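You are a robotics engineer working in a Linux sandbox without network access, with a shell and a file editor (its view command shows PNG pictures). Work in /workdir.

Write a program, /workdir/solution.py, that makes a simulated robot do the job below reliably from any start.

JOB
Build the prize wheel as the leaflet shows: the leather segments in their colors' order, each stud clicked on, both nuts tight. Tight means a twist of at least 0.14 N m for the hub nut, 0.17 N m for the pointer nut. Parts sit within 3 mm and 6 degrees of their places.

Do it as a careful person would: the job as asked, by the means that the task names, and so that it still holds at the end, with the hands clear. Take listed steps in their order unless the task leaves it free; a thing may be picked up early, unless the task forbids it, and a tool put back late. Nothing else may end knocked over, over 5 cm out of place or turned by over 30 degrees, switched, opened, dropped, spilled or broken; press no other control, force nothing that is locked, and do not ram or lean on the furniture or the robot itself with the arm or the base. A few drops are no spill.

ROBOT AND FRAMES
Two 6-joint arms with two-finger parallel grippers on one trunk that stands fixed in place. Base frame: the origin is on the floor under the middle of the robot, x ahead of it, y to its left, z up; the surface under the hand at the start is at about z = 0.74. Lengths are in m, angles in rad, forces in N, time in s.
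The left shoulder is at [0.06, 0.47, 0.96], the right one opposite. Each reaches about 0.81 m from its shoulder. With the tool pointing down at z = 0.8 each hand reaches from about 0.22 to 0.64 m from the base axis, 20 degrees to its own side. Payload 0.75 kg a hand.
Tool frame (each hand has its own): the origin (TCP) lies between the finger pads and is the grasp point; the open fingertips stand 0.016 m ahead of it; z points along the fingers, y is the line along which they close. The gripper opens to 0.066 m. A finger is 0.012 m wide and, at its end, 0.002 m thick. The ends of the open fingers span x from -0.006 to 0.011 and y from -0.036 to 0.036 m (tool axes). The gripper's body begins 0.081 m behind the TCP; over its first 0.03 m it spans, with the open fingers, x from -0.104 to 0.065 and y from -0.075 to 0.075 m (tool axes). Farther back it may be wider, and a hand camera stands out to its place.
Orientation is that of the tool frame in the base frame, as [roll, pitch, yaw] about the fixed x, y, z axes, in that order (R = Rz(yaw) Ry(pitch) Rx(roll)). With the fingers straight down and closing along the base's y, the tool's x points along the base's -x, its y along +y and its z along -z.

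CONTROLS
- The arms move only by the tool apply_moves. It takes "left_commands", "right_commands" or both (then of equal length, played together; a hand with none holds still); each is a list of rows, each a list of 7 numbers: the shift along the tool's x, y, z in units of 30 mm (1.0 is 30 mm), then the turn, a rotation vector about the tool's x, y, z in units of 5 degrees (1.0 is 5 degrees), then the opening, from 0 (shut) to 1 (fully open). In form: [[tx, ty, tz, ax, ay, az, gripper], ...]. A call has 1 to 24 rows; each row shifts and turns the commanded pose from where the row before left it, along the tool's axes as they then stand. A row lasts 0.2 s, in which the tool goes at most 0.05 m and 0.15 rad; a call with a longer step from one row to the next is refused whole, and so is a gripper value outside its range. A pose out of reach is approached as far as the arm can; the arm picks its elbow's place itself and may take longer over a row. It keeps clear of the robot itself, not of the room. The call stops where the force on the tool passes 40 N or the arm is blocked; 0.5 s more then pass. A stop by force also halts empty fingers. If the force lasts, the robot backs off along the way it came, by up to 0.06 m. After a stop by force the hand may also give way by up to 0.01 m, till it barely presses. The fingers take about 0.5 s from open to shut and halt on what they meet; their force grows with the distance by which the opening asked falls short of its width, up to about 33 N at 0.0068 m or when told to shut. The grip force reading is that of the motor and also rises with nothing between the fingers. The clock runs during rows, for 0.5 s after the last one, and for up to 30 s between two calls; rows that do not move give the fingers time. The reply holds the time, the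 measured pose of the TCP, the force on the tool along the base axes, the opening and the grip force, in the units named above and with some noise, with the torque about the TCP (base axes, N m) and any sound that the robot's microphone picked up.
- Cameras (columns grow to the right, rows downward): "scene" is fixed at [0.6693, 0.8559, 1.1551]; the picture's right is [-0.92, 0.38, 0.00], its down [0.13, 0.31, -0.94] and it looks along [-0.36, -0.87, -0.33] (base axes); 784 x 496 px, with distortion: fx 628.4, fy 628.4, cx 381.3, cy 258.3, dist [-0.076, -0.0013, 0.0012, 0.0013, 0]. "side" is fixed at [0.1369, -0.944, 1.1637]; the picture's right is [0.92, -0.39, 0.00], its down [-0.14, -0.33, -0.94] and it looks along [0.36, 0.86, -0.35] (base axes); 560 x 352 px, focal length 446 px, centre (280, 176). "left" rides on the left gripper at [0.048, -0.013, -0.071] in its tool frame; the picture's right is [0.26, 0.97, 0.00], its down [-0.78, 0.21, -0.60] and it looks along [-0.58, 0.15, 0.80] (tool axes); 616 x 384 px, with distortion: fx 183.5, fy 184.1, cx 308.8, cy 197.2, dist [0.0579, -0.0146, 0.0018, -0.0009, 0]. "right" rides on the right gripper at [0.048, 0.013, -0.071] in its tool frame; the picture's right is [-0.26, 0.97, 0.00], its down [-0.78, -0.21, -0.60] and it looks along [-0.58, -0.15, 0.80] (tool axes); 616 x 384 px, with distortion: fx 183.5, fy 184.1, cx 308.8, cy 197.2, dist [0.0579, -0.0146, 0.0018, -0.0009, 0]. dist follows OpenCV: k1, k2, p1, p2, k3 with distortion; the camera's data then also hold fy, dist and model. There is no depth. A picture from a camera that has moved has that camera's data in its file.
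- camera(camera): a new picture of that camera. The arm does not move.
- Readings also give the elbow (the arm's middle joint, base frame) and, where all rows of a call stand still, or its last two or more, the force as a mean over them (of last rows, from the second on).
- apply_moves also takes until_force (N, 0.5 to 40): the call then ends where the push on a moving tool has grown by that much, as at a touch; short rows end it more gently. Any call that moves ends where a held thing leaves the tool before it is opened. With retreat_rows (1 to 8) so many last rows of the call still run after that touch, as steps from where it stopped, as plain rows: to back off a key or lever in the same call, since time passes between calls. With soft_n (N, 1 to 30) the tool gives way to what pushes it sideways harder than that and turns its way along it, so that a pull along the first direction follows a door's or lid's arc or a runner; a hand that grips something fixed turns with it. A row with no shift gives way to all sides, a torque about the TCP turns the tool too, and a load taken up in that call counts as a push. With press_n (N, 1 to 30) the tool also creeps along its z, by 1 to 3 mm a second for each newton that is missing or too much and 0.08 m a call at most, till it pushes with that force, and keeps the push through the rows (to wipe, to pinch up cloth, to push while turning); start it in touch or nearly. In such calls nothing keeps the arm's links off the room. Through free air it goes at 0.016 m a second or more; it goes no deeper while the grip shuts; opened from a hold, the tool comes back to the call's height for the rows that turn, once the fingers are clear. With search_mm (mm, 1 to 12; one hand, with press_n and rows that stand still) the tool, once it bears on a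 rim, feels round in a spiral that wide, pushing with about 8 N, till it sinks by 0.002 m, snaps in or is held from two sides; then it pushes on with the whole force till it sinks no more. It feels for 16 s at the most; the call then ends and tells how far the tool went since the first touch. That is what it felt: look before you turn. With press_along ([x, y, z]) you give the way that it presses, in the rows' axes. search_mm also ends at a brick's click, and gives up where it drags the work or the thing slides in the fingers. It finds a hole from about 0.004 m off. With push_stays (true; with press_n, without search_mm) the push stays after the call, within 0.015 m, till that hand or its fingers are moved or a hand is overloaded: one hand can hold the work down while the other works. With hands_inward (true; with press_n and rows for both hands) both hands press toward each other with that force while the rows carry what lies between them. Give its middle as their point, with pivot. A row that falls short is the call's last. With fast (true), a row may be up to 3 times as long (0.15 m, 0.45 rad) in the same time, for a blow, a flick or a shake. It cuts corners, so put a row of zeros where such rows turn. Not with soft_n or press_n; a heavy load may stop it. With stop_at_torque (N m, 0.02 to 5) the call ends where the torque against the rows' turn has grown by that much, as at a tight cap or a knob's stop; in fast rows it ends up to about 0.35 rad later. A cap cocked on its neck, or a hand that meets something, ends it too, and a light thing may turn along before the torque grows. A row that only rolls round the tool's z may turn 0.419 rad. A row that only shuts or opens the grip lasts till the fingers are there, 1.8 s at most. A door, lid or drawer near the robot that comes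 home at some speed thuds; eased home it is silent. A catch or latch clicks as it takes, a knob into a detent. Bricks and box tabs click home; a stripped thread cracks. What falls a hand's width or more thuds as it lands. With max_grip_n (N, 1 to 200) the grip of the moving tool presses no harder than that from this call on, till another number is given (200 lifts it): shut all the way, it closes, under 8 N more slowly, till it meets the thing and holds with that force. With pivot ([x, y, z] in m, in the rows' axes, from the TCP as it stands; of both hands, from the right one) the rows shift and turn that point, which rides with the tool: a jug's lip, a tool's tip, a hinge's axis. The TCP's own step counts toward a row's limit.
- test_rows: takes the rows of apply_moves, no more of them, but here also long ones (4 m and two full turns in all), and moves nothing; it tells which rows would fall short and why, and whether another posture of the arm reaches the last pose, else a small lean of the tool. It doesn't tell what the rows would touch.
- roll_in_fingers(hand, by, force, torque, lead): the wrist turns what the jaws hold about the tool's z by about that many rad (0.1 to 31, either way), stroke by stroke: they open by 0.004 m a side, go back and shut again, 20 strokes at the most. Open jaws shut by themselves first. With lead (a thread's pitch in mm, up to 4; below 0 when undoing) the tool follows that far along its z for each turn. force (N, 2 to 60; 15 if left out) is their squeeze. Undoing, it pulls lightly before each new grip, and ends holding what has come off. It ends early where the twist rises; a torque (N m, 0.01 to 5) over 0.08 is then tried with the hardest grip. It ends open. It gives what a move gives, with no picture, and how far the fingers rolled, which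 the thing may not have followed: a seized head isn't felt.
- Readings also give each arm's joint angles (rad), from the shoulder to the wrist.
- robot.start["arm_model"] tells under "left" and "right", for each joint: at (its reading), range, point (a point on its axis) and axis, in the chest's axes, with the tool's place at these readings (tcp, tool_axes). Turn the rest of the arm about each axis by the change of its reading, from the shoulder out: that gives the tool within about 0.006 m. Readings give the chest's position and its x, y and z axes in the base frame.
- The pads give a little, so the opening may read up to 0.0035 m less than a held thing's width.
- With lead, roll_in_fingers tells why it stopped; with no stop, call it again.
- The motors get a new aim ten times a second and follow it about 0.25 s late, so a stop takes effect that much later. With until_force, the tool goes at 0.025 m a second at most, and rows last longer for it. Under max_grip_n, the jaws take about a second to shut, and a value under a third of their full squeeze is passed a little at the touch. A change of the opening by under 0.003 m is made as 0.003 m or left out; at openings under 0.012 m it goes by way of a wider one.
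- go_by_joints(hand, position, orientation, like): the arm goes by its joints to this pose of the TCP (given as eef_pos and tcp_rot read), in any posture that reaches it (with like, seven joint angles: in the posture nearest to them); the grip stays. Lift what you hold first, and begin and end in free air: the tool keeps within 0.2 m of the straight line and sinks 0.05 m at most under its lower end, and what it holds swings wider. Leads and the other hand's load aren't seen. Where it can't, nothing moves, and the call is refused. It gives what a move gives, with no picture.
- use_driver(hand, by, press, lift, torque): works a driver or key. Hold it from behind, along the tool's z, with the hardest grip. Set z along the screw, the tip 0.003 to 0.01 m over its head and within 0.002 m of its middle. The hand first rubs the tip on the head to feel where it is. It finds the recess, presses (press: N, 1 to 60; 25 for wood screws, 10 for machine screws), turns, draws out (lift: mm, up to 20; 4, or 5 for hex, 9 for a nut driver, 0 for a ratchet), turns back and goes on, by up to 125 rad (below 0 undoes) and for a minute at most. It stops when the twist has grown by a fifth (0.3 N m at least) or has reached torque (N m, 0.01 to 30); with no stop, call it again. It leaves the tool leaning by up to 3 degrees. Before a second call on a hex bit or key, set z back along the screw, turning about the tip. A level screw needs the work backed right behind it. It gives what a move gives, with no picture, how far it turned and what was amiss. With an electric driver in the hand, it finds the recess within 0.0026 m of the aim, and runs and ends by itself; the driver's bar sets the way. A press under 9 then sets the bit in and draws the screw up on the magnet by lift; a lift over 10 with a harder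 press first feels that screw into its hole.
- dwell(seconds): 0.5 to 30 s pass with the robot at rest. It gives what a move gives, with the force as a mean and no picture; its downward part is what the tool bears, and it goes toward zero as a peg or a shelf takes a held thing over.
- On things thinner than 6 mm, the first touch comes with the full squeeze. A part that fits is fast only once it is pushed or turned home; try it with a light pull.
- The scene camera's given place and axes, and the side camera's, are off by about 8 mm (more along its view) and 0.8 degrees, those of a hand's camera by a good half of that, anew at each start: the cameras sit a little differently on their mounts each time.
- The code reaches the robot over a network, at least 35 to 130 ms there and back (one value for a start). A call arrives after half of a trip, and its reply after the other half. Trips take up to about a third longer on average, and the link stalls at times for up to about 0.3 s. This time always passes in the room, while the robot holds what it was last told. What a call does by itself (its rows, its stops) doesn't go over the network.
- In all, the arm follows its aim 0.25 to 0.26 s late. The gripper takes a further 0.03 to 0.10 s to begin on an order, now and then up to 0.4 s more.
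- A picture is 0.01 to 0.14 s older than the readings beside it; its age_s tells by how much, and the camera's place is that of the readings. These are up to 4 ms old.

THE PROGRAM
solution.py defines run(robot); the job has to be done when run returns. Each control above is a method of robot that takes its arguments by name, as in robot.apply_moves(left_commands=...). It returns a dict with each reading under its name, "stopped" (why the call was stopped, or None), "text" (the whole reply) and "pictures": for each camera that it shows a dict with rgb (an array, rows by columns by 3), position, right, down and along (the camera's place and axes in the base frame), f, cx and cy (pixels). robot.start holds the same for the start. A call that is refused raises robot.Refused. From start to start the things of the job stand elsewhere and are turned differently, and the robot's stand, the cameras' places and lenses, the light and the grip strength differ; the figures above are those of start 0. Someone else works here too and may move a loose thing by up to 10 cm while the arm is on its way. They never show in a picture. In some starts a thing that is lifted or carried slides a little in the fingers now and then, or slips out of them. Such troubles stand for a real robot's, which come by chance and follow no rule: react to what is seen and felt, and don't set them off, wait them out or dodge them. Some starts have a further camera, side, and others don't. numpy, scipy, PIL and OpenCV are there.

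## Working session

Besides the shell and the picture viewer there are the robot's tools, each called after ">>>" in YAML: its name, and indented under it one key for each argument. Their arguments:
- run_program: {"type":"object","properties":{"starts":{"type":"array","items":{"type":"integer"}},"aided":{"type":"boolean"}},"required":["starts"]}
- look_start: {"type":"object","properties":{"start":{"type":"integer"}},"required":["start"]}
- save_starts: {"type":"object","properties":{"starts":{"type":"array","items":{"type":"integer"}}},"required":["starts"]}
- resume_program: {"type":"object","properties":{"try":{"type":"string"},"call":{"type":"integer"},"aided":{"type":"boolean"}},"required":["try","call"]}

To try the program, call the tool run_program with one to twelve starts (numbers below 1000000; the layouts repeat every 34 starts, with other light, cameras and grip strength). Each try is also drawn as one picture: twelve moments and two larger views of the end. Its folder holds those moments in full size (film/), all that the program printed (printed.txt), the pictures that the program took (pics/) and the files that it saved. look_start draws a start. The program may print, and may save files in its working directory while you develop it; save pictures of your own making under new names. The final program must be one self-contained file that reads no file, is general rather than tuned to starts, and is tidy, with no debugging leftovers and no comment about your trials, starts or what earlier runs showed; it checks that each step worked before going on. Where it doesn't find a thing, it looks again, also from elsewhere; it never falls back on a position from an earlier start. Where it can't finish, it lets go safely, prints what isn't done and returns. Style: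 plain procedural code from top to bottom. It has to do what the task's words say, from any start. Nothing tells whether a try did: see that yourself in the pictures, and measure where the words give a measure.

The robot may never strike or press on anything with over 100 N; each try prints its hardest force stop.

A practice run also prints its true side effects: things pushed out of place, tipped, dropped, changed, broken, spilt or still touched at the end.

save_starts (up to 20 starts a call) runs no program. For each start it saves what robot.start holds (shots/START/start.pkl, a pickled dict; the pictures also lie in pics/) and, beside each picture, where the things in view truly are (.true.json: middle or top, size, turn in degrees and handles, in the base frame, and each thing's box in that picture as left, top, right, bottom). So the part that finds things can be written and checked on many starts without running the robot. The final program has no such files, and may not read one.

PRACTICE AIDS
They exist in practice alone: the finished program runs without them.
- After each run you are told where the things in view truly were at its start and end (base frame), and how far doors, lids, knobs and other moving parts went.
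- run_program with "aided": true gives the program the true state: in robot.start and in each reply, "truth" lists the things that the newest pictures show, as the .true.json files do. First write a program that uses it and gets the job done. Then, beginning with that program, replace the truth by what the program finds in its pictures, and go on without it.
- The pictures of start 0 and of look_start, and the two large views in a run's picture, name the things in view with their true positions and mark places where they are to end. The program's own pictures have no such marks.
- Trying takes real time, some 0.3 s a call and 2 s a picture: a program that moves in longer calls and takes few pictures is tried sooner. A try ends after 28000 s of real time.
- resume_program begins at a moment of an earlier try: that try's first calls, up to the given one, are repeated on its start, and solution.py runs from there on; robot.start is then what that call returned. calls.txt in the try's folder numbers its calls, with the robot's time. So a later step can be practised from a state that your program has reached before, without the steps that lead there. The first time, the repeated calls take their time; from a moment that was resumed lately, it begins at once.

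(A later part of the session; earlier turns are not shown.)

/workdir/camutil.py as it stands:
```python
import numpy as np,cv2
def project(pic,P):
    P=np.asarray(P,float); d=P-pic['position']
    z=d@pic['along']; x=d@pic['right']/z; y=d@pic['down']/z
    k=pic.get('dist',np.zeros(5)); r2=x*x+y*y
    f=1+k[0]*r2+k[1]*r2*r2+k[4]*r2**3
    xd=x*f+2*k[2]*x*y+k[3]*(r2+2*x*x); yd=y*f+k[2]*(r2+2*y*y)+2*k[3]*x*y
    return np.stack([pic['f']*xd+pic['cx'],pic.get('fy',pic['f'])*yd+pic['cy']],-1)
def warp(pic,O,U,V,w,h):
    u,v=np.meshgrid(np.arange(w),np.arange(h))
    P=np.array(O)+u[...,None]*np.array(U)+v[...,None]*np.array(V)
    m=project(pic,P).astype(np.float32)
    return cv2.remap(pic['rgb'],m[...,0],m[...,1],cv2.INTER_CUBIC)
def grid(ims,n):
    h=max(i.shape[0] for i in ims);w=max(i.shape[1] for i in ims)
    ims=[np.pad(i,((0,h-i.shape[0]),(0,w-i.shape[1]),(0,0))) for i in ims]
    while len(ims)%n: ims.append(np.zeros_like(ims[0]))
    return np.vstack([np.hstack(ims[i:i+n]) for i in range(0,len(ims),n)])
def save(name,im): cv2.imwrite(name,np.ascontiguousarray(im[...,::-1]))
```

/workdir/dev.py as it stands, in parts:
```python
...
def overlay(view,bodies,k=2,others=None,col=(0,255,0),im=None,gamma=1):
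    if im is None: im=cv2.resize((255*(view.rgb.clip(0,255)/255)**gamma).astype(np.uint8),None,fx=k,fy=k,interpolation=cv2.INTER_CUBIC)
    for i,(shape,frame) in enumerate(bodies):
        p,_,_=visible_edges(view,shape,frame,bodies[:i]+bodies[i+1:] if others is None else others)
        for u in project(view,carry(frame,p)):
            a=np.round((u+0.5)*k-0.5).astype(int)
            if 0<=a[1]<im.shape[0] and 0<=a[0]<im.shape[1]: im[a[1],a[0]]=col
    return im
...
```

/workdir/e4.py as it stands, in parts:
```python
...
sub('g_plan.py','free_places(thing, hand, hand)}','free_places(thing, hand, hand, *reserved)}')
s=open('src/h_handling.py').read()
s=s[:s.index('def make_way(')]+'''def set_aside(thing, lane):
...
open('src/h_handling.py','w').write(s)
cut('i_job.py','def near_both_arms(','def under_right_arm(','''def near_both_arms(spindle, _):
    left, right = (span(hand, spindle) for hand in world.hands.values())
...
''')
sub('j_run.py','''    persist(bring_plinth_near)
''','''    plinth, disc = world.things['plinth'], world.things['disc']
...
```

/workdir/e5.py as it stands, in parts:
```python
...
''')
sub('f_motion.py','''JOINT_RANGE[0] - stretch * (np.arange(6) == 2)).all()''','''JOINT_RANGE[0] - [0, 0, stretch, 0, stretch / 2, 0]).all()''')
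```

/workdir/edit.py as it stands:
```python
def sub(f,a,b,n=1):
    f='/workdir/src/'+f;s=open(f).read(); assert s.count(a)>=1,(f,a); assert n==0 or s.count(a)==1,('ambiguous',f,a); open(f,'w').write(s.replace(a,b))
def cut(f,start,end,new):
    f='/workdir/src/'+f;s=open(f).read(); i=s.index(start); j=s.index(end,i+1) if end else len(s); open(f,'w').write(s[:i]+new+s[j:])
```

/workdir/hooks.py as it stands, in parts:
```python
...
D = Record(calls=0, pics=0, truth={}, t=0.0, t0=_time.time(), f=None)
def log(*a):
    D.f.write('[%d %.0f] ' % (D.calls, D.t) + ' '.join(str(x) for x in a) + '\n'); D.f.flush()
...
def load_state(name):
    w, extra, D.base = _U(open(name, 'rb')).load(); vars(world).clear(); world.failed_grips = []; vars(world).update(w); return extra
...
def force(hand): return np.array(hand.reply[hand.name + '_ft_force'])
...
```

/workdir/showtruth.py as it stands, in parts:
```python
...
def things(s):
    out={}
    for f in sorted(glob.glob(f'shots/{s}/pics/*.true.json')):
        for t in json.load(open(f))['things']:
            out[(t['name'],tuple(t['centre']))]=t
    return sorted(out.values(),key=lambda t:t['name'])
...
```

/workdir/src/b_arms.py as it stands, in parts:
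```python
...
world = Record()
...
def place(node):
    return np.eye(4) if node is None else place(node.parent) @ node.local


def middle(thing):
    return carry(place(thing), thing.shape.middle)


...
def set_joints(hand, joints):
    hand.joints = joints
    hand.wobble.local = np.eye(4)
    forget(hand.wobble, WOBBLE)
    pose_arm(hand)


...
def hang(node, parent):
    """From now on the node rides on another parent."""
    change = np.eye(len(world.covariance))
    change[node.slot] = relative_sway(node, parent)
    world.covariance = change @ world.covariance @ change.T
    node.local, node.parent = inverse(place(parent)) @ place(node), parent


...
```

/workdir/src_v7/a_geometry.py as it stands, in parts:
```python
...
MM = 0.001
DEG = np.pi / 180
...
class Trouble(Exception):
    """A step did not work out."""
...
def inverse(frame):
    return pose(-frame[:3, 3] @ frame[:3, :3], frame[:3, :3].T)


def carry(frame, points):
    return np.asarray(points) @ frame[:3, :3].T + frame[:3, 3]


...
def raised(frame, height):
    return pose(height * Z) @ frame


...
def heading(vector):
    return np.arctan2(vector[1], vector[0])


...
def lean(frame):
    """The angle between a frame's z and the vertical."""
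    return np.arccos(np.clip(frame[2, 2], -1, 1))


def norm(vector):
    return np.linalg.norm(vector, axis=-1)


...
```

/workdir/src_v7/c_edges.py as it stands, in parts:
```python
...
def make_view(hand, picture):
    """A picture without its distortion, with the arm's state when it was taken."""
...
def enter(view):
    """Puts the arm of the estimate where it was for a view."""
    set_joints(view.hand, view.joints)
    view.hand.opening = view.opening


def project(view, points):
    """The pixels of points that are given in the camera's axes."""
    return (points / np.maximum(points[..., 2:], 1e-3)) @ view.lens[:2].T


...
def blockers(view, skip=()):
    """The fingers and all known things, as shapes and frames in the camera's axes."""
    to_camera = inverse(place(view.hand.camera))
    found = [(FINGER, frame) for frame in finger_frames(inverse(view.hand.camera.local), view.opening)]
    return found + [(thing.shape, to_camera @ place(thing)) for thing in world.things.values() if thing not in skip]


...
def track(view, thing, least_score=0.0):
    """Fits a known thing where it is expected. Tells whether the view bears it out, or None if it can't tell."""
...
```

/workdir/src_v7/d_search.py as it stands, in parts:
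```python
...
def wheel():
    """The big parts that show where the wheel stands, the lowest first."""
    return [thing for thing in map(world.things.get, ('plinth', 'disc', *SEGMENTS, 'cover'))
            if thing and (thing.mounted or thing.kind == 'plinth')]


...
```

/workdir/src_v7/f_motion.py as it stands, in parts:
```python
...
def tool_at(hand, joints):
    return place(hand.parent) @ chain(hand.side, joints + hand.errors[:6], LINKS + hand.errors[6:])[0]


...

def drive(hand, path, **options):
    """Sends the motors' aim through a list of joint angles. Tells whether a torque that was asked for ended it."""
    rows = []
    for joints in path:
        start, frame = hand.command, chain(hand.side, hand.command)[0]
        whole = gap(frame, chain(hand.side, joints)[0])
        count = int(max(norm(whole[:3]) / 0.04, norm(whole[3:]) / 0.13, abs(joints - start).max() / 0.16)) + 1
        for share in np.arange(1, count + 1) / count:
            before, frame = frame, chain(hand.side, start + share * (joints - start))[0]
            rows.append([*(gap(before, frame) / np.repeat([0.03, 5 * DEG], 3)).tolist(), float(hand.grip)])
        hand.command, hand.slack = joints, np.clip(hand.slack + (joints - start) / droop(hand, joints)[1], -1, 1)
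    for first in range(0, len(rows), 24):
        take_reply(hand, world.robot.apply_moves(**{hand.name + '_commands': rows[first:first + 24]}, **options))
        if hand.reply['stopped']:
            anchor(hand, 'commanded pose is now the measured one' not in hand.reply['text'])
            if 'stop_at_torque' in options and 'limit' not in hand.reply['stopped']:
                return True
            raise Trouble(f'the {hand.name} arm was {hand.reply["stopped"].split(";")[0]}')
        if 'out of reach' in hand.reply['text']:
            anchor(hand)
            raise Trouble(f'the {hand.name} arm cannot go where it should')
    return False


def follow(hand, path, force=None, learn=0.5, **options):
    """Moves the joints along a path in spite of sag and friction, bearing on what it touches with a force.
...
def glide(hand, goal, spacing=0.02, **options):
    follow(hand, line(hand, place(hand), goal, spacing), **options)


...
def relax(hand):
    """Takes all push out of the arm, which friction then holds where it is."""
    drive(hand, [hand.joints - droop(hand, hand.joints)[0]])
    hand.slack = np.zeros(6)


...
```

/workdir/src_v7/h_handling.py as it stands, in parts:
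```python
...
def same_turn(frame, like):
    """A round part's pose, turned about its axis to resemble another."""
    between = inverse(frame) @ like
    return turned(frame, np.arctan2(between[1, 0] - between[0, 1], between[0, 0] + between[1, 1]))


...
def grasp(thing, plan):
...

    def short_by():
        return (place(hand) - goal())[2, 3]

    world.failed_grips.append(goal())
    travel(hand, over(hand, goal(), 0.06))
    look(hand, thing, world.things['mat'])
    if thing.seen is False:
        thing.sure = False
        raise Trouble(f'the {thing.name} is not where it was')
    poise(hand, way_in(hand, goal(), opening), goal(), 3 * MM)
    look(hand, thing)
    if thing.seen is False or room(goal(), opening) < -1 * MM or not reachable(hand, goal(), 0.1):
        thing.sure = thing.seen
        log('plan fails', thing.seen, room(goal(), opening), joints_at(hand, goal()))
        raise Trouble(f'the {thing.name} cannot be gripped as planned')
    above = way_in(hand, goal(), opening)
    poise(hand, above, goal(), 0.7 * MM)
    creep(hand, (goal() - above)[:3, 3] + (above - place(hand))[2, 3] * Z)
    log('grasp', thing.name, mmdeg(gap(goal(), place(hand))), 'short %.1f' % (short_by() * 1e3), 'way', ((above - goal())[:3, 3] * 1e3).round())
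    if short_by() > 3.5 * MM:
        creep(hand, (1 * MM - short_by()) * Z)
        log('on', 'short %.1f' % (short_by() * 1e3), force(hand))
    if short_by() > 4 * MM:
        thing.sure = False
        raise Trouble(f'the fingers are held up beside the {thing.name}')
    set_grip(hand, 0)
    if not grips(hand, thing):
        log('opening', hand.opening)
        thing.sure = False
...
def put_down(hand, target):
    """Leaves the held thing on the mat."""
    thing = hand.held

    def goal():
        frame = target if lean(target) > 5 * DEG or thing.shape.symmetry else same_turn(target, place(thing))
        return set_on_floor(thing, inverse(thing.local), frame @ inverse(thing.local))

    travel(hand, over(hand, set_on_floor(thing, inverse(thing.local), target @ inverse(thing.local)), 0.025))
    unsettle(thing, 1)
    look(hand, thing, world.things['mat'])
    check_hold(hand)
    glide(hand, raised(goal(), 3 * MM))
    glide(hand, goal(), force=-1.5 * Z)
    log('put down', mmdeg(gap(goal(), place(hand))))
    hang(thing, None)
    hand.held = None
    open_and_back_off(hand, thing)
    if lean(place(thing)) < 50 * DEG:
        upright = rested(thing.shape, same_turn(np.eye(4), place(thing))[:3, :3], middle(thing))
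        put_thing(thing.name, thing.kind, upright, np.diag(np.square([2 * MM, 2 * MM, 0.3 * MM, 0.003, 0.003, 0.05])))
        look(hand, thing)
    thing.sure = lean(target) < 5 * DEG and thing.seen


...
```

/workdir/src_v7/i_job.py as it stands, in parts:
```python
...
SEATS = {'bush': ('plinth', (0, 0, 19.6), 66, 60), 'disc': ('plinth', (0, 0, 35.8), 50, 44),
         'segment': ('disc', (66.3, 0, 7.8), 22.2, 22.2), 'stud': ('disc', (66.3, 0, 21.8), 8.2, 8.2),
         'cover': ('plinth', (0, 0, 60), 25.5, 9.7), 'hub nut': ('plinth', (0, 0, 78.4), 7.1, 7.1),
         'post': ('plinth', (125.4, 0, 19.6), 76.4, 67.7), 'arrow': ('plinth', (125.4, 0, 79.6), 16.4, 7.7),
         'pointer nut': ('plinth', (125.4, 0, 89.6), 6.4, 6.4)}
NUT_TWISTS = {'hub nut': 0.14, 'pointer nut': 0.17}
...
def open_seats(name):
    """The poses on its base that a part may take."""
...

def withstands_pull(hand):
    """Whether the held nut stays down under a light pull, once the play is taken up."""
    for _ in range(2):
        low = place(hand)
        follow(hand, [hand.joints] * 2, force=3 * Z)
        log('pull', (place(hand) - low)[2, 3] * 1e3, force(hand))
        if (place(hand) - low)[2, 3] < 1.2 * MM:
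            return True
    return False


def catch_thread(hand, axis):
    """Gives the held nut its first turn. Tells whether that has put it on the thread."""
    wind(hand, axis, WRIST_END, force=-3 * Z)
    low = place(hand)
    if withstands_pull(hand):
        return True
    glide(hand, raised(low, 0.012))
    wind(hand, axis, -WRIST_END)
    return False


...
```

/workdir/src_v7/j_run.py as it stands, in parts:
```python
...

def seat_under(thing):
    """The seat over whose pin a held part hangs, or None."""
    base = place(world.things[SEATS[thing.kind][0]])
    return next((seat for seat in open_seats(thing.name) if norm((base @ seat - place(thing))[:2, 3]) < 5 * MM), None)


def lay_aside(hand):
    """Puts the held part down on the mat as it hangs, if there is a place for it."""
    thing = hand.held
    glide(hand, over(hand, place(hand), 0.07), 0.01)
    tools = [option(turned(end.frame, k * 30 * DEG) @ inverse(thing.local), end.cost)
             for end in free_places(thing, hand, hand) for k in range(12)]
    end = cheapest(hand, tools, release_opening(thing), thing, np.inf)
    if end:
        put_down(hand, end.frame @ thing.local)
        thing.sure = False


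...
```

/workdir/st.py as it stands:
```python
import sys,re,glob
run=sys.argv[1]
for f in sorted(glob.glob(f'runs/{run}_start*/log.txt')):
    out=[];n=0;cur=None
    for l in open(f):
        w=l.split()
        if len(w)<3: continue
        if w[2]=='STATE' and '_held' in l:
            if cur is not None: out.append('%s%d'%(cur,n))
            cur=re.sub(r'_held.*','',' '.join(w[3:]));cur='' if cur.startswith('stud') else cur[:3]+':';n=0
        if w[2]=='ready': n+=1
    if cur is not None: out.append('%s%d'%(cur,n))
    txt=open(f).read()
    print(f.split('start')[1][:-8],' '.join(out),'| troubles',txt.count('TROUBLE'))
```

```bash
cd /workdir && cat > t104.py <<'E'
from dev import *
D.robot=None
run=sys.argv[1];calls=[int(a) for a in sys.argv[2:]]
import re
fs=sorted(glob.glob('runs/%s/snap*.pkl'%run))
lo=0
def base(i):
    load_state(fs[i]);return D.base
def find(c):
    a,b=0,len(fs)-1
    while a<b:
        m=(a+b)//2
        if base(m)<c:a=m+1
        else:b=m
    return a
ims=[]
for c in calls:
    name,pic,truth=load_state(fs[find(c)])
    h=world.hands[name];v=make_view(h,pic);enter(v)
    for t in [h.held]+wheel(): track(v,t)
    b=blockers(v)
    im=overlay(v,[(t.shape,inverse(place(h.camera))@place(t)) for t in [h.held]+wheel()],6,gamma=0.8)
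    im=np.where((im==(0,255,0)).all(2,keepdims=True)|np.roll((im==(0,255,0)).all(2,keepdims=True),1,0)|np.roll((im==(0,255,0)).all(2,keepdims=True),1,1),np.uint8((0,255,0)),im)
    u=project(v,carry(inverse(place(h.camera)),middle(h.held))).round().astype(int)
    ims.append(im[(u[1]-55)*6:(u[1]+45)*6,(u[0]-55)*6:(u[0]+55)*6])
    print(D.base,[ (t['name'],t['centre'],t['yaw'],t['tilt']) for t in truth if 'disc' in t['name'] or 'plinth' in t['name']],middle(world.things['disc']),heading(place(world.things['disc'])[:3,0])/DEG,lean(place(world.things['disc']))/DEG)
from PIL import Image
Image.fromarray(np.vstack([np.hstack(ims[i:i+2]) for i in range(0,len(ims),2)])).save('/tmp/a.png')
E
python3 t104.py 037_start291 590 627 925 1000 1234 1300; python3 st.py 037
```

```text
590 [('wheel plinth', [0.477, -0.06, 0.8], -90.0, 0), ('wheel disc', [0.45, -0.06, 0.805], -121.0, 0)] [ 0.448 -0.061  0.805] 149.01256395354574 0.047613158470392554
627 [('wheel plinth', [0.477, -0.06, 0.8], -90.0, 0), ('wheel disc', [0.449, -0.06, 0.805], -123.0, 0)] [ 0.446 -0.06   0.805] 148.03206591249221 0.33813835380210927
927 [('wheel plinth', [0.477, -0.06, 0.8], -90.0, 0), ('wheel disc', [0.45, -0.06, 0.805], -31.0, 0)] [ 0.448 -0.061  0.806] -119.68105411793424 0.12693628425524472
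1001 [('wheel plinth', [0.477, -0.06, 0.8], -90.0, 0), ('wheel disc', [0.45, -0.06, 0.805], -31.0, 0)] [ 0.448 -0.062  0.806] -119.30133169314082 0.20744403399114034
1234 [('wheel plinth', [0.478, -0.06, 0.8], -90.0, 0), ('wheel disc', [0.45, -0.06, 0.805], 30.0, 0)] [ 0.449 -0.06   0.805] -59.6370296305184 0.5417850301806084
1304 [('wheel plinth', [0.478, -0.06, 0.8], -90.0, 0), ('wheel disc', [0.45, -0.061, 0.805], 29.0, 0)] [ 0.449 -0.061  0.805] -60.84900178508909 0.4885598924839396
273 bus:2 dis:2 blu:1 cre:1 red:1 gre:1 bla:2 yel:1 1 1 2 1 4 1 cov:2 hub:1 pos:1 arr:1 poi:1 | troubles 0
278 bus:2 dis:1 blu:1 cre:1 red:1 gre:1 bla:1 yel:1 1 1 6 2 4 1 cov:2 hub:1 pos:1 arr:0 arr:1 poi:1 | troubles 5
282 bus:1 dis:1 blu:1 cre:1 red:1 gre:1 bla:1 yel:1 1 1 1 1 2 1 cov:1 hub:1 pos:1 arr:1 poi:1 | troubles 0
284 bus:1 dis:1 blu:1 cre:1 red:1 gre:4 bla:6 yel:6 2 3 1 4 4 2 cov:1 hub:1 pos:1 arr:1 poi:2 | troubles 1
285 bus:1 dis:1 blu:1 cre:1 red:1 gre:0 gre:1 bla:2 yel:1 1 1 1 1 1 2 cov:1 hub:1 pos:1 arr:1 poi:1 | troubles 2
286 bus:1 dis:12 dis:1 blu:1 cre:1 red:1 gre:1 bla:2 yel:1 1 1 1 2 1 3 cov:4 hub:1 pos:1 arr:1 poi:1 | troubles 5
287 bus:1 dis:1 blu:2 cre:12 cre:1 red:2 gre:9 bla:7 yel:1 12 6 6 2 1 1 1 cov:1 hub:1 pos:1 arr:1 poi:1 | troubles 3
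288  | troubles 7
289 bus:1 dis:1 blu:1 cre:6 red:1 gre:2 bla:2 yel:5 4 2 3 5 1 2 cov:1 hub:1 pos:1 arr:1 poi:1 | troubles 3
290 bus:1 dis:4 blu:1 cre:1 red:1 gre:1 bla:4 yel:2 1 1 1 3 1 1 cov:1 hub:1 pos:1 arr:1 poi:1 | troubles 3
291 bus:1 dis:1 blu:1 cre:1 red:1 gre:7 bla:2 yel:1 1 7 12 1 1 12 2 12 3 cov:1 hub:1 pos:1 arr:1 poi:1 | troubles 13
292 bus:1 dis:1 blu:1 cre:1 red:1 gre:1 bla:1 yel:1 3 1 1 1 4 1 cov:1 hub:1 pos:1 arr:1 poi:1 | troubles 0
```

View /tmp/a.png

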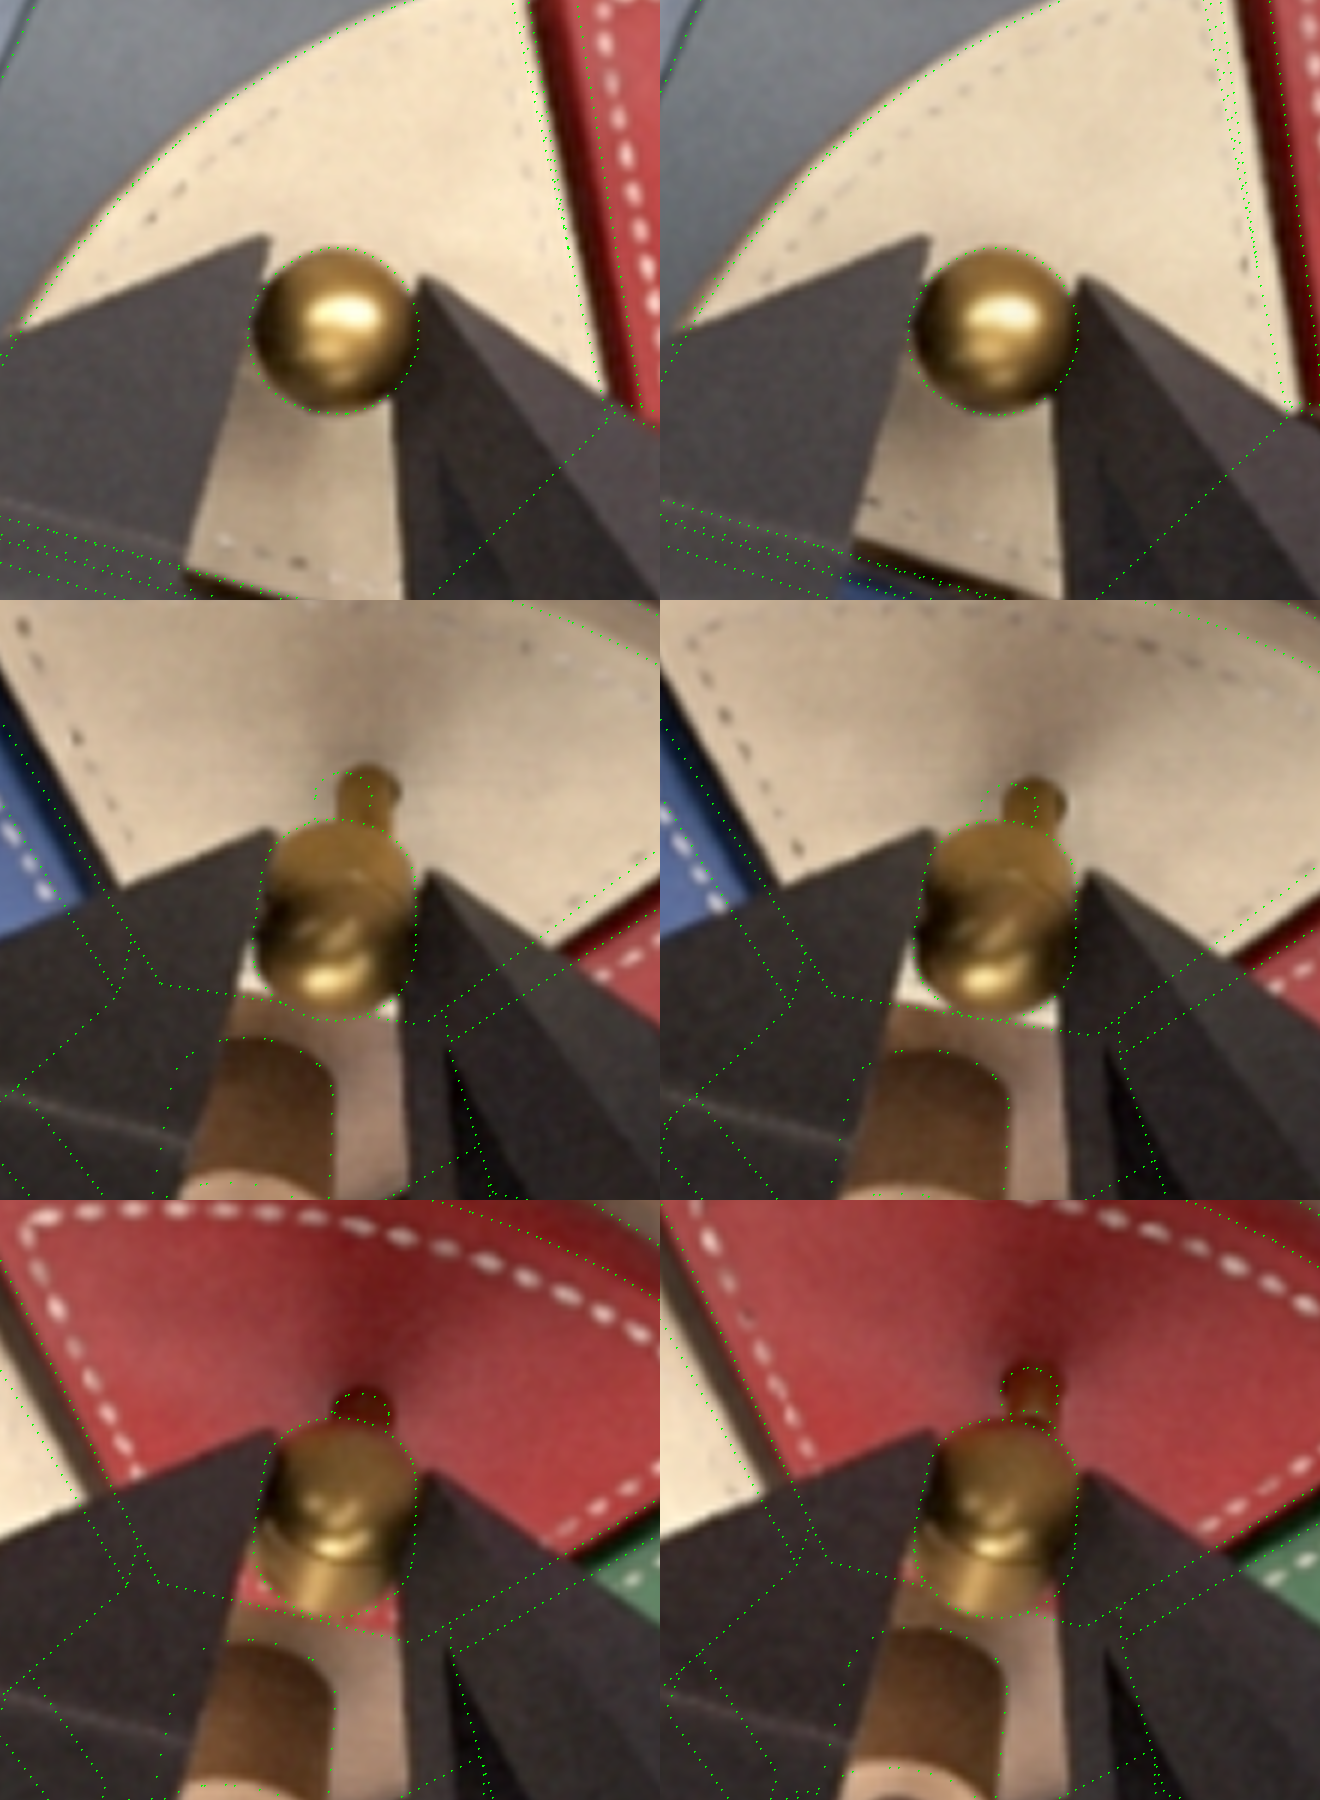

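```bash
cd /workdir && python3 - <<'E'
from dev import *
D.robot=None
load_state('runs/037_start291/snap353.pkl')
h=world.hands['right'];nut=h.held
dr=pickle.load(open('runs/037_start291/drives.pkl','rb'))
seat=place(world.things['plinth'])@open_seats('pointer nut')[0]
for d in dr:
    if 1945<=d[0]<=1970 and d[1]=='right':
        set_joints(h,d[6]);print(d[0],d[2].round(1),((place(nut)-seat)[:3,3]*1e3).round(1),'before',((tool_at(h,d[4][1])@nut.local-seat)[:3,3]*1e3).round(1))
E
grep -h -B1 "\] on short" runs/03[567]_start*/log.txt | grep -v "^--" | paste - - | sed 's/\[[0-9 ]*\] grasp//; s/way.*on short/->/' | cut -c1-130 | grep -v " bush"
```

```text
1945 [ 2.7  0.   3.5 -0.1  0.   0.2] [-0.  -0.4  9.3] before [-1.7 -1.1  8. ]
1946 [ 2.   0.   4.8 -0.2  0.2  0.1] [ 0.7 -0.1  4.4] before [-0.  -0.4  9.3]
1948 [13.8  6.6 -2.4  0.  -0.1  0.1] [0.3 0.3 3.6] before [ 0.7 -0.1  4.4]
1949 [-12.2  -7.4 -14.3  -0.1  -0.4  -0.1] [-0.6 -0.2  4.9] before [0.3 0.3 3.6]
1950 [ -8.1  -4.8 -13.3  -0.1  -0.2   0.2] [-1.7 -0.4  7.4] before [-0.6 -0.2  4.9]
1951 [-15.   -9.6 -14.8  -0.1  -0.4  -0. ] [-3.5 -0.2 10.8] before [-1.7 -0.4  7.4]
1953 [-10.1  -7.9  -4.5  -0.2  -0.   -0.1] [0.4 0.3 5.8] before [-3.5 -0.2 10.8]
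1954 [  1.5   1.6 -13.9  -0.2  -0.    0. ] [-0.8 -0.   7.1] before [0.4 0.3 5.8]
1955 [12.9  6.9  1.7 -0.3  0.2  0.1] [ 0.7 -0.3  6. ] before [-0.8 -0.   7.1]
1956 [11.3  5.9 -1.7 -0.3  0.1  0.1] [ 0.7 -0.3  6.2] before [ 0.7 -0.3  6. ]
1957 [ 0.3 -2.  -7.9 -0.  -0.3  0.2] [ 0.1 -1.1  6.2] before [ 0.7 -0.3  6.2]
1958 [18.6  9.6 -5.6 -0.2  0.2  0.2] [ 0.1 -0.9  6.3] before [ 0.1 -1.1  6.2]
1959 [ 10.3   3.5 -10.   -0.2   0.2   0.1] [-0.8 -0.8  7.6] before [ 0.1 -0.9  6.3]
1960 [ 3.3 -1.3 -9.9  0.  -0.3  0.1] [0.5 1.  6.8] before [-0.8 -0.8  7.6]
1961 [  6.1   0.9 -13.2  -0.   -0.3   0.1] [-0.4  0.9  8.8] before [0.5 1.  6.8]
1964 [  5.    2.7 -10.4  -0.   -0.1   0.1] [-0.4 -0.1  7.4] before [-0.3 -0.2  7.3]
1965 [ -3.6  -0.9 -16.   -0.2   0.   -0. ] [-1.6 -0.2 10.4] before [-0.4 -0.1  7.4]
1966 [ -3.4  -2.2 -17.5   0.1  -0.2  -0.1] [-2.1  0.2 11.7] before [-1.6 -0.2 10.4]
1968 [ 2.1  1.  -4.   0.   0.   0. ] [-2.8  6.4 99.8] before [-3.   6.1 97.6]
1969 [ 6.2  4.2 -3.2 -0.   0.1  0. ] [ -1.8   7.1 103.6] before [-2.8  6.4 99.8]
 disc [-1.2 -0.3 -3.5 -0.4  0.2 -0.1] short 3.7 -> 1.0 [1.  0.9 3.2]
 yellow [-1.8  0.1 -4.4 -0.  -0.2  0.2] short 4.0 -> 4.0 [-3.2 -0.7  6.9]
 yellow [ 1.9 -0.7 -3.7  0.5  0.8  0. ] short 3.7 -> 2.2 [ 2.4 -0.4  3.5]
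 post [-2.3  0.6 -2.9  0.  -0.1 -0.5] short 3.5 -> 0.7 [0.6 1.7 3.4]
 disc [-2.4 -0.2 -4.1 -0.  -0.6 -0.1] short 4.1 -> -0.9 [1.7 0.9 2.5]
 post [-2.8 -1.7 -6.6  0.6 -0.2 -0. ] short 7.2 -> 0.2 [ 1.8 -0.8  3.7]
 cover [-1.   1.4 -4.1 -0.4  0.1  0.1] short 4.2 -> 1.7 [0.6 1.  3.2]
 stud 6 [-6.3 -0.3 -2.9 -0.1 -0.6 -0.4] short 6.0 -> 5.9 [-12.   7.  32.]
```

```bash
cd /workdir && python3 - <<'E'
from edit import *
sub('f_motion.py','''def drive(hand, path, **options):''','''def upward_force(hand):
    """The upward force on the tool, with the joints' friction in it."""
    return hand.reply[hand.name + '_ft_force'][2]


def drive(hand, path, **options):''')
sub('h_handling.py','''    if short_by() > 3.5 * MM:
''','''    if short_by() > 3.5 * MM and upward_force(hand) < 14:
''')
sub('h_handling.py','''        thing.sure = False
        raise Trouble(f'the fingers are held up beside the {thing.name}')''','''        thing.sure = False
        relax(hand)
        glide(hand, above)
        raise Trouble(f'the fingers are held up beside the {thing.name}')''')
cut('i_job.py','def withstands_pull(hand):','def catch_thread','''def withstands_pull(hand):
    """Whether the held nut resists two light pulls. Play and a tipping plinth give less than a loose nut does."""
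    heights = [place(hand)[2, 3]]
    for _ in range(2):
        follow(hand, [hand.joints] * 2, force=3 * Z)
        heights.append(place(hand)[2, 3])
        log('pull', (heights[-1] - heights[-2]) * 1e3, force(hand))
        if heights[-1] - heights[-2] < 1.2 * MM:
            return True
    return heights[-1] - heights[0] < 7 * MM and upward_force(hand) < -8


''')
sub('i_job.py','''    thing = hand.held
    hang(thing, world.things[SEATS[thing.kind][0]])
    thing.local = raised(same_turn(seat, thing.local), (thing.local - seat)[2, 3] * (thing.kind in NUT_TWISTS))
''','''    thing = hand.held
    hang(thing, world.things[SEATS[thing.kind][0]])
    height = min((thing.local - seat)[2, 3], SEATS[thing.kind][2] * MM) if thing.kind in NUT_TWISTS else 0.0
    thing.local = raised(same_turn(seat, thing.local), height)
''')
cut('j_run.py','def seat_under(thing):','def lay_aside','''def seat_under(thing):
    """The seat over whose pin a held part hangs, or None. A nut may have stayed on its thread from further off."""
    base, near = place(world.things[SEATS[thing.kind][0]]), 0.025 if thing.kind in NUT_TWISTS else 5 * MM
    return next((seat for seat in open_seats(thing.name) if norm((base @ seat - place(thing))[:2, 3]) < near), None)


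''')
E
grep -n "pull" runs/03[0-7]_start*/log.txt | awk '{print $4, $0}' | sort -n -r | head -40 | cut -c1-140
```

```text
7.677017794927243 runs/035_start225/log.txt:1726:[1911 3263] pull 7.677017794927243 [13.9  8.4 -3.1]
7.173643560160592 runs/035_start225/log.txt:1727:[1912 3264] pull 7.173643560160592 [12.5  6.8 -1.9]
6.363667636408721 runs/036_start281/log.txt:976:[1107 1962] pull 6.363667636408721 [ 3.2  1.7 -3.4]
5.97866153251303e-05 runs/031_start217/log.txt:766:[909 1649] pull 5.97866153251303e-05 [ -2.2  -1.2 -10.8]
4.913247976875534 runs/036_start281/log.txt:975:[1106 1961] pull 4.913247976875534 [ 0.3  0.4 -6.1]
4.832243897685884 runs/031_start223/log.txt:1758:[2013 3764] pull 4.832243897685884 [ 2.6  2.1 -4.5]
4.631937396338492 runs/036_start281/log.txt:775:[845 1426] pull 4.631937396338492 [ 0.6 -1.  -6.1]
4.522940185528124 runs/036_start281/log.txt:774:[844 1425] pull 4.522940185528124 [ 1.6 -0.6 -4.5]
3.1550590020013036 runs/036_start275/log.txt:1159:[1337 2296] pull 3.1550590020013036 [ -9.   -6.5 -13.3]
3.0401797895717175 runs/037_start291/log.txt:1767:[1965 3284] pull 3.0401797895717175 [ -3.6  -0.9 -16. ]
2.539006193389648 runs/037_start291/log.txt:1755:[1950 3253] pull 2.539006193389648 [ -8.1  -4.8 -13.3]
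1.6899899687661257 runs/031_start218/log.txt:1581:[1802 3312] pull 1.6899899687661257 [-14.3  -8.4 -13.9]
1.670583914134105 runs/035_start231/log.txt:1073:[1232 2185] pull 1.670583914134105 [ -1.2   0.  -12.1]
1.5810866939367507 runs/037_start284/log.txt:1428:[1650 2810] pull 1.5810866939367507 [-10.6  -8.2 -13. ]
1.409661659529604 runs/031_start222/log.txt:772:[945 1683] pull 1.409661659529604 [ -8.8  -6.5 -12.2]
1.4024059445529868 runs/036_start276/log.txt:1097:[1230 2124] pull 1.4024059445529868 [  8.2   3.2 -10.6]
1.3907208520037573 runs/035_start230/log.txt:1381:[1556 2750] pull 1.3907208520037573 [ -8.   -4.8 -13. ]
1.3727058624805055 runs/037_start284/log.txt:1427:[1649 2809] pull 1.3727058624805055 [-10.6  -5.7 -13.7]
1.3363121744190964 runs/037_start291/log.txt:1754:[1949 3252] pull 1.3363121744190964 [-12.2  -7.4 -14.3]
1.3182166710069554 runs/037_start291/log.txt:1768:[1966 3285] pull 1.3182166710069554 [ -3.4  -2.2 -17.5]
1.3112840602421683 runs/035_start235/log.txt:1003:[1145 2016] pull 1.3112840602421683 [  6.1   2.3 -10.8]
1.2867523100393852 runs/037_start278/log.txt:1259:[1462 2597] pull 1.2867523100393852 [-10.   -7.2 -12.7]
1.2512615788028425 runs/037_start282/log.txt:906:[1049 1797] pull 1.2512615788028425 [  0.4   1.  -10.7]
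1.1829341682095817 runs/037_start287/log.txt:1863:[1987 3145] pull 1.1829341682095817 [-13.7  -9.4 -12.9]
1.1150285003140858 runs/036_start275/log.txt:1160:[1338 2297] pull 1.1150285003140858 [-10.9  -9.2 -15.9]
1.0040985369296207 runs/036_start305/log.txt:1272:[1452 2549] pull 1.0040985369296207 [ -3.9  -2.3 -12. ]
0.9870397538571662 runs/035_start229/log.txt:1334:[1476 2387] pull 0.9870397538571662 [-15.7  -9.2 -13.1]
0.8514838272375425 runs/036_start302/log.txt:1379:[1557 2749] pull 0.8514838272375425 [ -6.8  -3.2 -11.5]
0.7102722824087193 runs/031_start221/log.txt:1344:[1629 3072] pull 0.7102722824087193 [ -3.6  -1.1 -11.8]
0.5394501442961275 runs/031_start223/log.txt:1770:[2030 3804] pull 0.5394501442961275 [ -5.3  -3.9 -14.5]
0.4859475620972997 runs/036_start281/log.txt:991:[1127 2002] pull 0.4859475620972997 [  3.1   1.7 -11.6]
0.48137471473275184 runs/037_start285/log.txt:940:[1119 2050] pull 0.48137471473275184 [ -0.6   0.3 -10.4]
0.4124714228554982 runs/036_start272/log.txt:1197:[1327 2237] pull 0.4124714228554982 [-12.5  -8.5 -14.8]
0.4000512086677066 runs/036_start272/log.txt:1005:[1075 1726] pull 0.4000512086677066 [ -4.9  -3.1 -13.6]
0.3130314277309809 runs/035_start224/log.txt:884:[965 1574] pull 0.3130314277309809 [ -5.1  -4.3 -15. ]
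0.31046823130242984 runs/036_start274/log.txt:1145:[1225 1981] pull 0.31046823130242984 [ -6.7  -4.3 -15.3]
0.3094088234859571 runs/031_start216/log.txt:1004:[1169 2129] pull 0.3094088234859571 [ -5.1  -2.9 -15. ]
0.3085634953733374 runs/036_start274/log.txt:1405:[1569 2664] pull 0.3085634953733374 [-11.5  -7.7 -14.6]
0.301671644981516 runs/031_start219/log.txt:1388:[1593 2813] pull 0.301671644981516 [  4.    1.  -11.6]
0.299871220588499 runs/037_start284/log.txt:1450:[1676 2860] pull 0.299871220588499 [ -8.   -3.9 -12.8]
```

```bash
cd /workdir && awk '/STATE disc_held/{f=1} f{print} /STATE disc call/{exit}' runs/037_start286/log.txt | grep -v "poise\|swing" | cut -c1-170 | head -90; echo; awk '/STATE pointer nut_on/{f=1} f{print}' runs/037_start290/log.txt | grep -v "poise\|swing" | cut -c1-220 | head -90
```

```text
[103 193] STATE disc_held call 103
[105 199] slip check 0.615378491296238 0.615378491296238
[105 199] look disc+62 plin?91
[108 204] slip check 0.6335489088383253 0.6335489088383253
[108 204] look disc+63 plin?91
[115 213] slip check 0.6275659032450528 0.6275659032450528
[115 213] look disc+63 plin?91
[122 223] ready [-2.   2.6 51.5  0.7  0.8  0.4]
[123 225] touch [-2.6 -0.9 44.2  0.   0.5 -0.2]
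[124 228] stir [-3.3  1.5 44.3 -0.2  0.4  0.2] [ 11.9 -21.3  -1.6]
[125 231] stir [-2.8  1.3 44.2  0.2  0.2  0.2] [  9.  -20.4  -0.7]
[128 234] slip check 0.5921452208379187 0.5921452208379187
[128 234] look disc+59 plin?91
[130 238] ready [-0.1  0.2 53.3  0.2 -0.  -0.2]
[131 239] touch [-0.6  0.  40.2  0.2  0.  -0.1]
[132 240] bear [-0.4  0.  34.7  0.2  0.  -0. ]
[133 242] lower [-0.1 -0.2  7.  -0.2  0.   0.1] [-1.4  1.2 10.3]
[134 245] stir [-0.2 -0.2  7.   0.   0.3 -0.1] [ 2.5 -4.8 -1.1]
[135 246] lower [-0.1 -0.3  7.  -0.1  0.3 -0.1] [-6.5 12.5 11.1]
[136 249] stir [-0.3 -0.2  7.  -0.3  0.4  0.2] [  9.8 -17.    0.5]
[137 250] lower [-0.1 -0.2  7.1 -0.4  0.5  0.3] [ 4.3 -6.7 14.2]
[138 253] stir [-0.6  0.2  7.  -0.2  0.4  0.4] [  8.6 -16.2   2.6]
[139 253] look disc-47 plin?91
[139 253] check [ 0.   0.5  6.9 -0.3  0.4  0.5]
[144 263] look disc-43 plin?91
[146 268] ready [ 0.3 -0.6 55.2 -0.1  0.   0. ]
[147 269] touch [ 1.7 -2.5 50.5 -0.7 -0.4  0. ]
[148 272] stir [ 1.2 -2.4 50.5 -0.6 -0.1 -0. ] [ 11.4 -19.3   0.3]
[149 276] stir [ 1.5 -2.9 49.8 -0.4  0.1  0.1] [ 10.9 -19.    1. ]
[152 279] look disc-47 plin?91
[155 283] look disc-45 plin?91
[157 288] ready [-1.6  0.  53.2  0.1 -0.1  0. ]
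[158 290] touch [ 0.4 -1.1 43.8 -0.2 -0.5  0.2]
[159 293] stir [-0.4  0.4 39.  -0.1  0.6  0.4] [ 14.5 -24.7  -4.8]
[160 294] bear [-0.7  0.6 36.8 -0.3  0.4  0.4]
[161 295] lower [-0.2  0.   6.6 -0.   0.1  0.2] [ 1.4 -2.4 11.6]
[162 298] stir [-0.6 -0.2  6.6 -0.3  0.5  0.4] [  8.  -15.2  -0.7]
[163 299] lower [-0.3 -0.2  6.5 -0.5  0.5  0.4] [-1.5  0.4  9.6]
[164 302] stir [-0.5 -0.1  6.5  0.   0.5  0.1] [  8.1 -13.3   0.1]
[165 303] lower [-0.4 -0.   6.5 -0.3  0.5  0.3] [-0.9  0.8 11.7]
[166 306] stir [-0.6  0.2  6.5 -0.2  0.4  0.3] [  9.7 -15.5   1.2]
[167 306] look disc-49 plin?91
[167 306] check [ 0.1  0.3  6.6 -0.3  0.3  0.3]
[172 317] look disc-50 plin?91
[180 328] look disc-38 plin?91
[185 339] ready [ 0.7  0.6 56.3 -0.1 -0.1 -0.2]
[186 340] touch [ 4.2 -5.  55.1 -2.  -1.1 -0.1]
[187 344] stir [-1.3  1.1 36.4  0.3  0.9  0.4] [ 12.4 -22.8  -3.8]
[188 344] bear [-1.5  1.5 32.7  0.2  0.9  0.5]
[189 346] lower [ 0.3 -1.2 11.7 -0.2  0.4  0.4] [-2.2  2.9 14.7]
[190 349] stir [ 0.4 -1.5 11.7 -0.2  0.4  0.5] [  7.6 -15.7   0.4]
[191 350] lower [ 0.7 -1.6 11.7 -0.2  0.3  0.2] [-1.6  0.5 15.3]
[192 354] stir [ 0.3 -1.3 11.7 -0.3  0.3  0.3] [ 10.8 -18.4   0.7]
[193 354] lower [ 0.7 -1.7 11.7 -0.5  0.2  0.4] [ 0.6  1.1 15.9]
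[194 358] stir [ 0.1 -0.9 11.7 -0.3  0.7  0.5] [  7.  -15.3   2.9]
[195 358] look disc-41 plin?91
[195 358] check [ 0.8 -0.7 11.8 -0.5  0.5  0.7]
[198 364] look disc-37 plin?91
[206 376] look disc-39 plin?91
[213 387] ready [-1.2  1.  53.4 -0.1  0.1  0.3]
[214 388] touch [-0.9  1.  43.   0.   0.5  0.3]
[215 392] stir [-0.9  0.9 41.2 -0.2  0.5  0.3] [  9.3 -16.8  -3.8]
[216 392] bear [-1.   0.8 40.3 -0.4  0.5  0.3]
[219 396] look disc-35 plin?91
[227 408] look disc-40 plin?91
[234 420] ready [ 1.2  0.1 55.3  0.   0.1  0. ]
[235 422] touch [ 3.6 -4.  54.8 -1.3 -0.6  0.2]
[236 425] stir [-0.9  0.5 35.5  0.3  0.6  0.1] [ 14.4 -26.1  -3.7]
[237 426] bear [-0.7  0.5 35.3  0.   0.6  0.3]
[238 427] lower [ 0.4 -1.2 11.1 -0.4 -0.2  0.4] [ 1.6 -2.2 16.8]
[239 431] stir [-0.  -1.  11.2 -0.3  0.1  0.2] [  8.5 -16.4   0.5]
[240 432] lower [ 0.3 -1.2 11.1 -0.4 -0.1  0.1] [-6.7 10.4 16.3]
[241 435] stir [-0.3 -0.8 11.1 -0.4  0.2  0.3] [  7.9 -17.1   2.2]
[242 436] lower [-0.  -0.9 11.  -0.5  0.1  0.4] [-7.4 12.2 17.2]
[243 439] stir [-0.5 -0.  11.1 -0.1  0.7  0.4] [  9.2 -16.6   3.4]
[244 439] look disc-42 plin?91
[244 439] check [ 0.2  0.2 11.  -0.2  0.6  0.5]
[250 452] look disc-44 plin?91
[259 466] ready [-0.4 -1.3 54.5 -0.1  0.1  0.1]
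[260 468] touch [ 2.1 -4.7 53.8 -1.1 -0.8  0.2]
[261 471] stir [-0.5 -0.1 37.6  0.3  0.8  0.4] [ 12.8 -23.1  -3.2]
[262 472] bear [-0.4  0.2 37.   0.1  0.7  0.3]
[263 473] lower [ 0.5 -1.2 10.6 -0.5  0.1  0.1] [ 0.9 -2.3 14.7]
[264 477] stir [ 0.  -1.  10.6 -0.1  0.6  0.3] [  9.3 -17.   -0.2]
[265 478] lower [ 0.5 -1.2 10.5 -0.4  0.3  0.4] [ 1.9  0.1 15.6]
[266 481] stir [ 0.  -1.1 10.6 -0.2  0.4  0.1] [  9.9 -15.8   1.7]
[267 482] lower [ 0.3 -1.2 10.5 -0.1  0.3  0.2] [ 0.3  1.4 16.8]
[268 485] stir [-0.4 -0.2 10.7 -0.   0.7  0.3] [  9.3 -16.1   3.3]
[269 485] look disc-42 plin?91
[269 485] check [ 0.4 -0.3 10.6 -0.1  0.7  0.3]

[1244 2178] STATE pointer nut_on call 1244
[1249 2190] look plin+91 disc+80 blue?91 crea?94 red+74 gree?74 blac+60 yell?96 cove+80 poin+86
[1252 2195] regrip [125.4  -0.1  94.2] [ 0.2 -0.6 -2.4 -0.   0.1 -0.3] 0.023 12.0 0.09
[1254 2211] stroke False 0.83 0.09339315807672893 0.16 [12.9  7.5 -2.9] 0.0227
[1259 2223] look plin+87 disc+81 blue?91 crea?94 red+79 gree?74 blac+68 yell+97 cove+82 poin+86
[1262 2228] regrip [125.4  -0.2  93.2] [ 0.1 -0.4 -2.4 -0.1 -0.1 -0.1] 0.023 11.3 0.08
[1264 2241] stroke False 0.83 0.09234631110259045 0.13 [11.4  7.8 -4. ] 0.0227
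[1269 2253] look plin+92 disc+84 blue?91 crea?94 red+80 gree?74 blac+70 yell+93 cove+82 poin+85
[1278 2267] regrip [125.3  -0.2  92.6] [ 0.2 -0.5  1.2  0.1 -0.   0.3] 0.023 11.3 0.06
[1280 2282] stroke False 0.83 0.09174919937130954 0.09 [12.1  7.1 -3.1] 0.023
[1285 2294] look plin+91 disc+80 blue?91 crea?94 red+85 gree?74 blac+74 yell?93 cove+78 poin+83
[1294 2308] regrip [125.3  -0.2  91.6] [ 0.  -1.1 -2.2 -0.   0.1 -0.2] 0.023 11.8 0.15
[1296 2322] stroke False 0.83 0.09075328678545337 0.1 [12.9  8.5 -5.1] 0.023
[1301 2334] look plin+87 disc+80 blue?91 crea?94 red+80 gree?74 blac+69 yell+94 cove+82 poin+84
[1308 2345] regrip [125.3  -0.2  90.5] [-0.4 -0.3  0.3 -0.3 -0.1  0.2] 0.023 11.6 0.06
[1310 2358] stroke False 0.83 0.08969950348545491 0.2 [ 9.4  6.3 -6. ] 0.023
[1315 2367] look plin?87 disc+69 blue+86 crea+82 red+93 gree+64 blac?69 yell?94 cove+89 poin+77
[1324 2380] regrip [125.7  -0.2  90.2] [-0.6 -0.2 -1.8 -0.  -0.1 -0.2] 0.0223 32.8 0.14
[1336 2390] tighten [0.   0.02 0.04 0.05 0.01 0.05 0.06 0.1  0.09 0.04 0.05 0.01 0.06] 0.3553408345582037 0.0223
[1340 2396] look plin+89 disc+85 blue?86 crea?82 red+83 gree?64 blac+79 yell+94 cove+81 poin+85
[1343 2402] regrip [125.6  -0.3  90.4] [ 0.5 -0.7 -0.6  0.2  0.1  0.1] 0.023 11.6 0.11
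[1345 2419] stroke False 0.83 0.0896162214822891 0.15 [ 5.2  1.7 -0.5] 0.0148
[1350 2428] look plin+55 disc-28 blue+67 crea+93 red+88 gree?64 blac?79 yell?94 cove+91 poin+78
[1359 2447] regrip [125.6  -0.3  89.6] [ 0.   2.1 -1.6 -0.5  0.7 -0.5] 0.0 23.2 0.16
[1359 2447] TROUBLE the fingers missed the pointer nut 
[1363 2453] look plin-18 disc-28 blue?67 crea+56 red-30 gree-33 blac-32 yell?94 cove-33 poin-8
[1363 2453] LEFT pointer nut [0. 0. 0. 0. 0. 0.] T:far
[1365 2461] look plin-26 disc-25 blue-35 crea-33 red-36 gree-34 blac?32 yell?94 cove-39 poin-12
[1365 2461] TROUBLE the wheel is not where it was 
[1367 2472] look mat+97
[1367 2472] wheel found 0.8401110171277587 [-28.4  -2.   -0.    0.    0.   -8.6]
[1368 2472] look plin+97 disc+84 blue+88 crea+92 red+87 gree+76 blac+94 yell+86 cove+58
[1368 2472] colours [5.1 0.  0.  0.  0.1 0. ]
[1370 2495] look plin+97 disc+81 blue?88 crea+99 red+82 gree+86 blac+90 yell?86 cove+71 poin+93
[1370 2495] LEFT pointer nut [ 0.2  0.4 -0.  -0.2 -0.1 -0. ] T:[-16.  15. -13.] y-108 t0 z[0.832, 0.842]
[1371 2499] STATE pointer nut_on call 1371
[1375 2506] look plin+82 disc+78 blue?88 crea?99 red+78 gree+90 blac+78 yell?86 cove+88 poin+86
[1378 2511] regrip [125.5  -0.1  89.6] [-0.   0.1  0.5 -0.  -0.1 -0. ] 0.023 11.5 0.16
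[1379 2517]    REPLY apply_moves {'stop_at_torque': 0.06} ['stopped in row 15 (right hand): the torque grew by the amount asked; the commanded pose is now the measured one']
[1379 2517] stroke True 0.26 0.0896 -0.14 [-3.9 -2.1  0.2] 0.023
[1383 2520] look plin+97 disc+72 blue?88 crea+88 red+89 gree+68 blac+69 yell?86 cove+86 poin+84
[1392 2533] regrip [125.3  -0.   89.5] [ 2.4  0.5  0.9 -0.5  0.5 -0.3] 0.0227 32.6 -0.1
[1401 2540] tighten [0.   0.12 0.16 0.16 0.13 0.09 0.07 0.08 0.01 0.02] 0.264791035888596 0.0223
[1405 2543] look plin+99 disc+67 blue?88 crea+86 red+86 gree+66 blac?69 yell?86 cove+81 poin+86
[1410 2551] regrip [125.3   0.   89.5] [ 0.2 -0.1  1.2 -0.   0.   0.1] 0.0223 32.7 -0.03
[1421 2560] tighten [0.   0.08 0.1  0.14 0.24 0.17 0.25 0.2  0.23 0.29 0.27 0.36] 0.31625299022033465 0.0223
[1424 2562] STATE pointer nut call 1424
[1426 2564] look plin+95 disc+82 blue+86 crea+95 red+88 gree+87 blac+72 yell+88 cove+64 arro+91 post+82 hub+76 poin+91 stud1+68 stud2+99 stud3+74 stud4+95 stud5+82 stud6+99
[1426 2564] colours [4.4 0.  0.  0.  0.1 0.1]
[1426 2564] wheel 1.006655653216105
[1427 2569] END 267 pics 4563 s real
```

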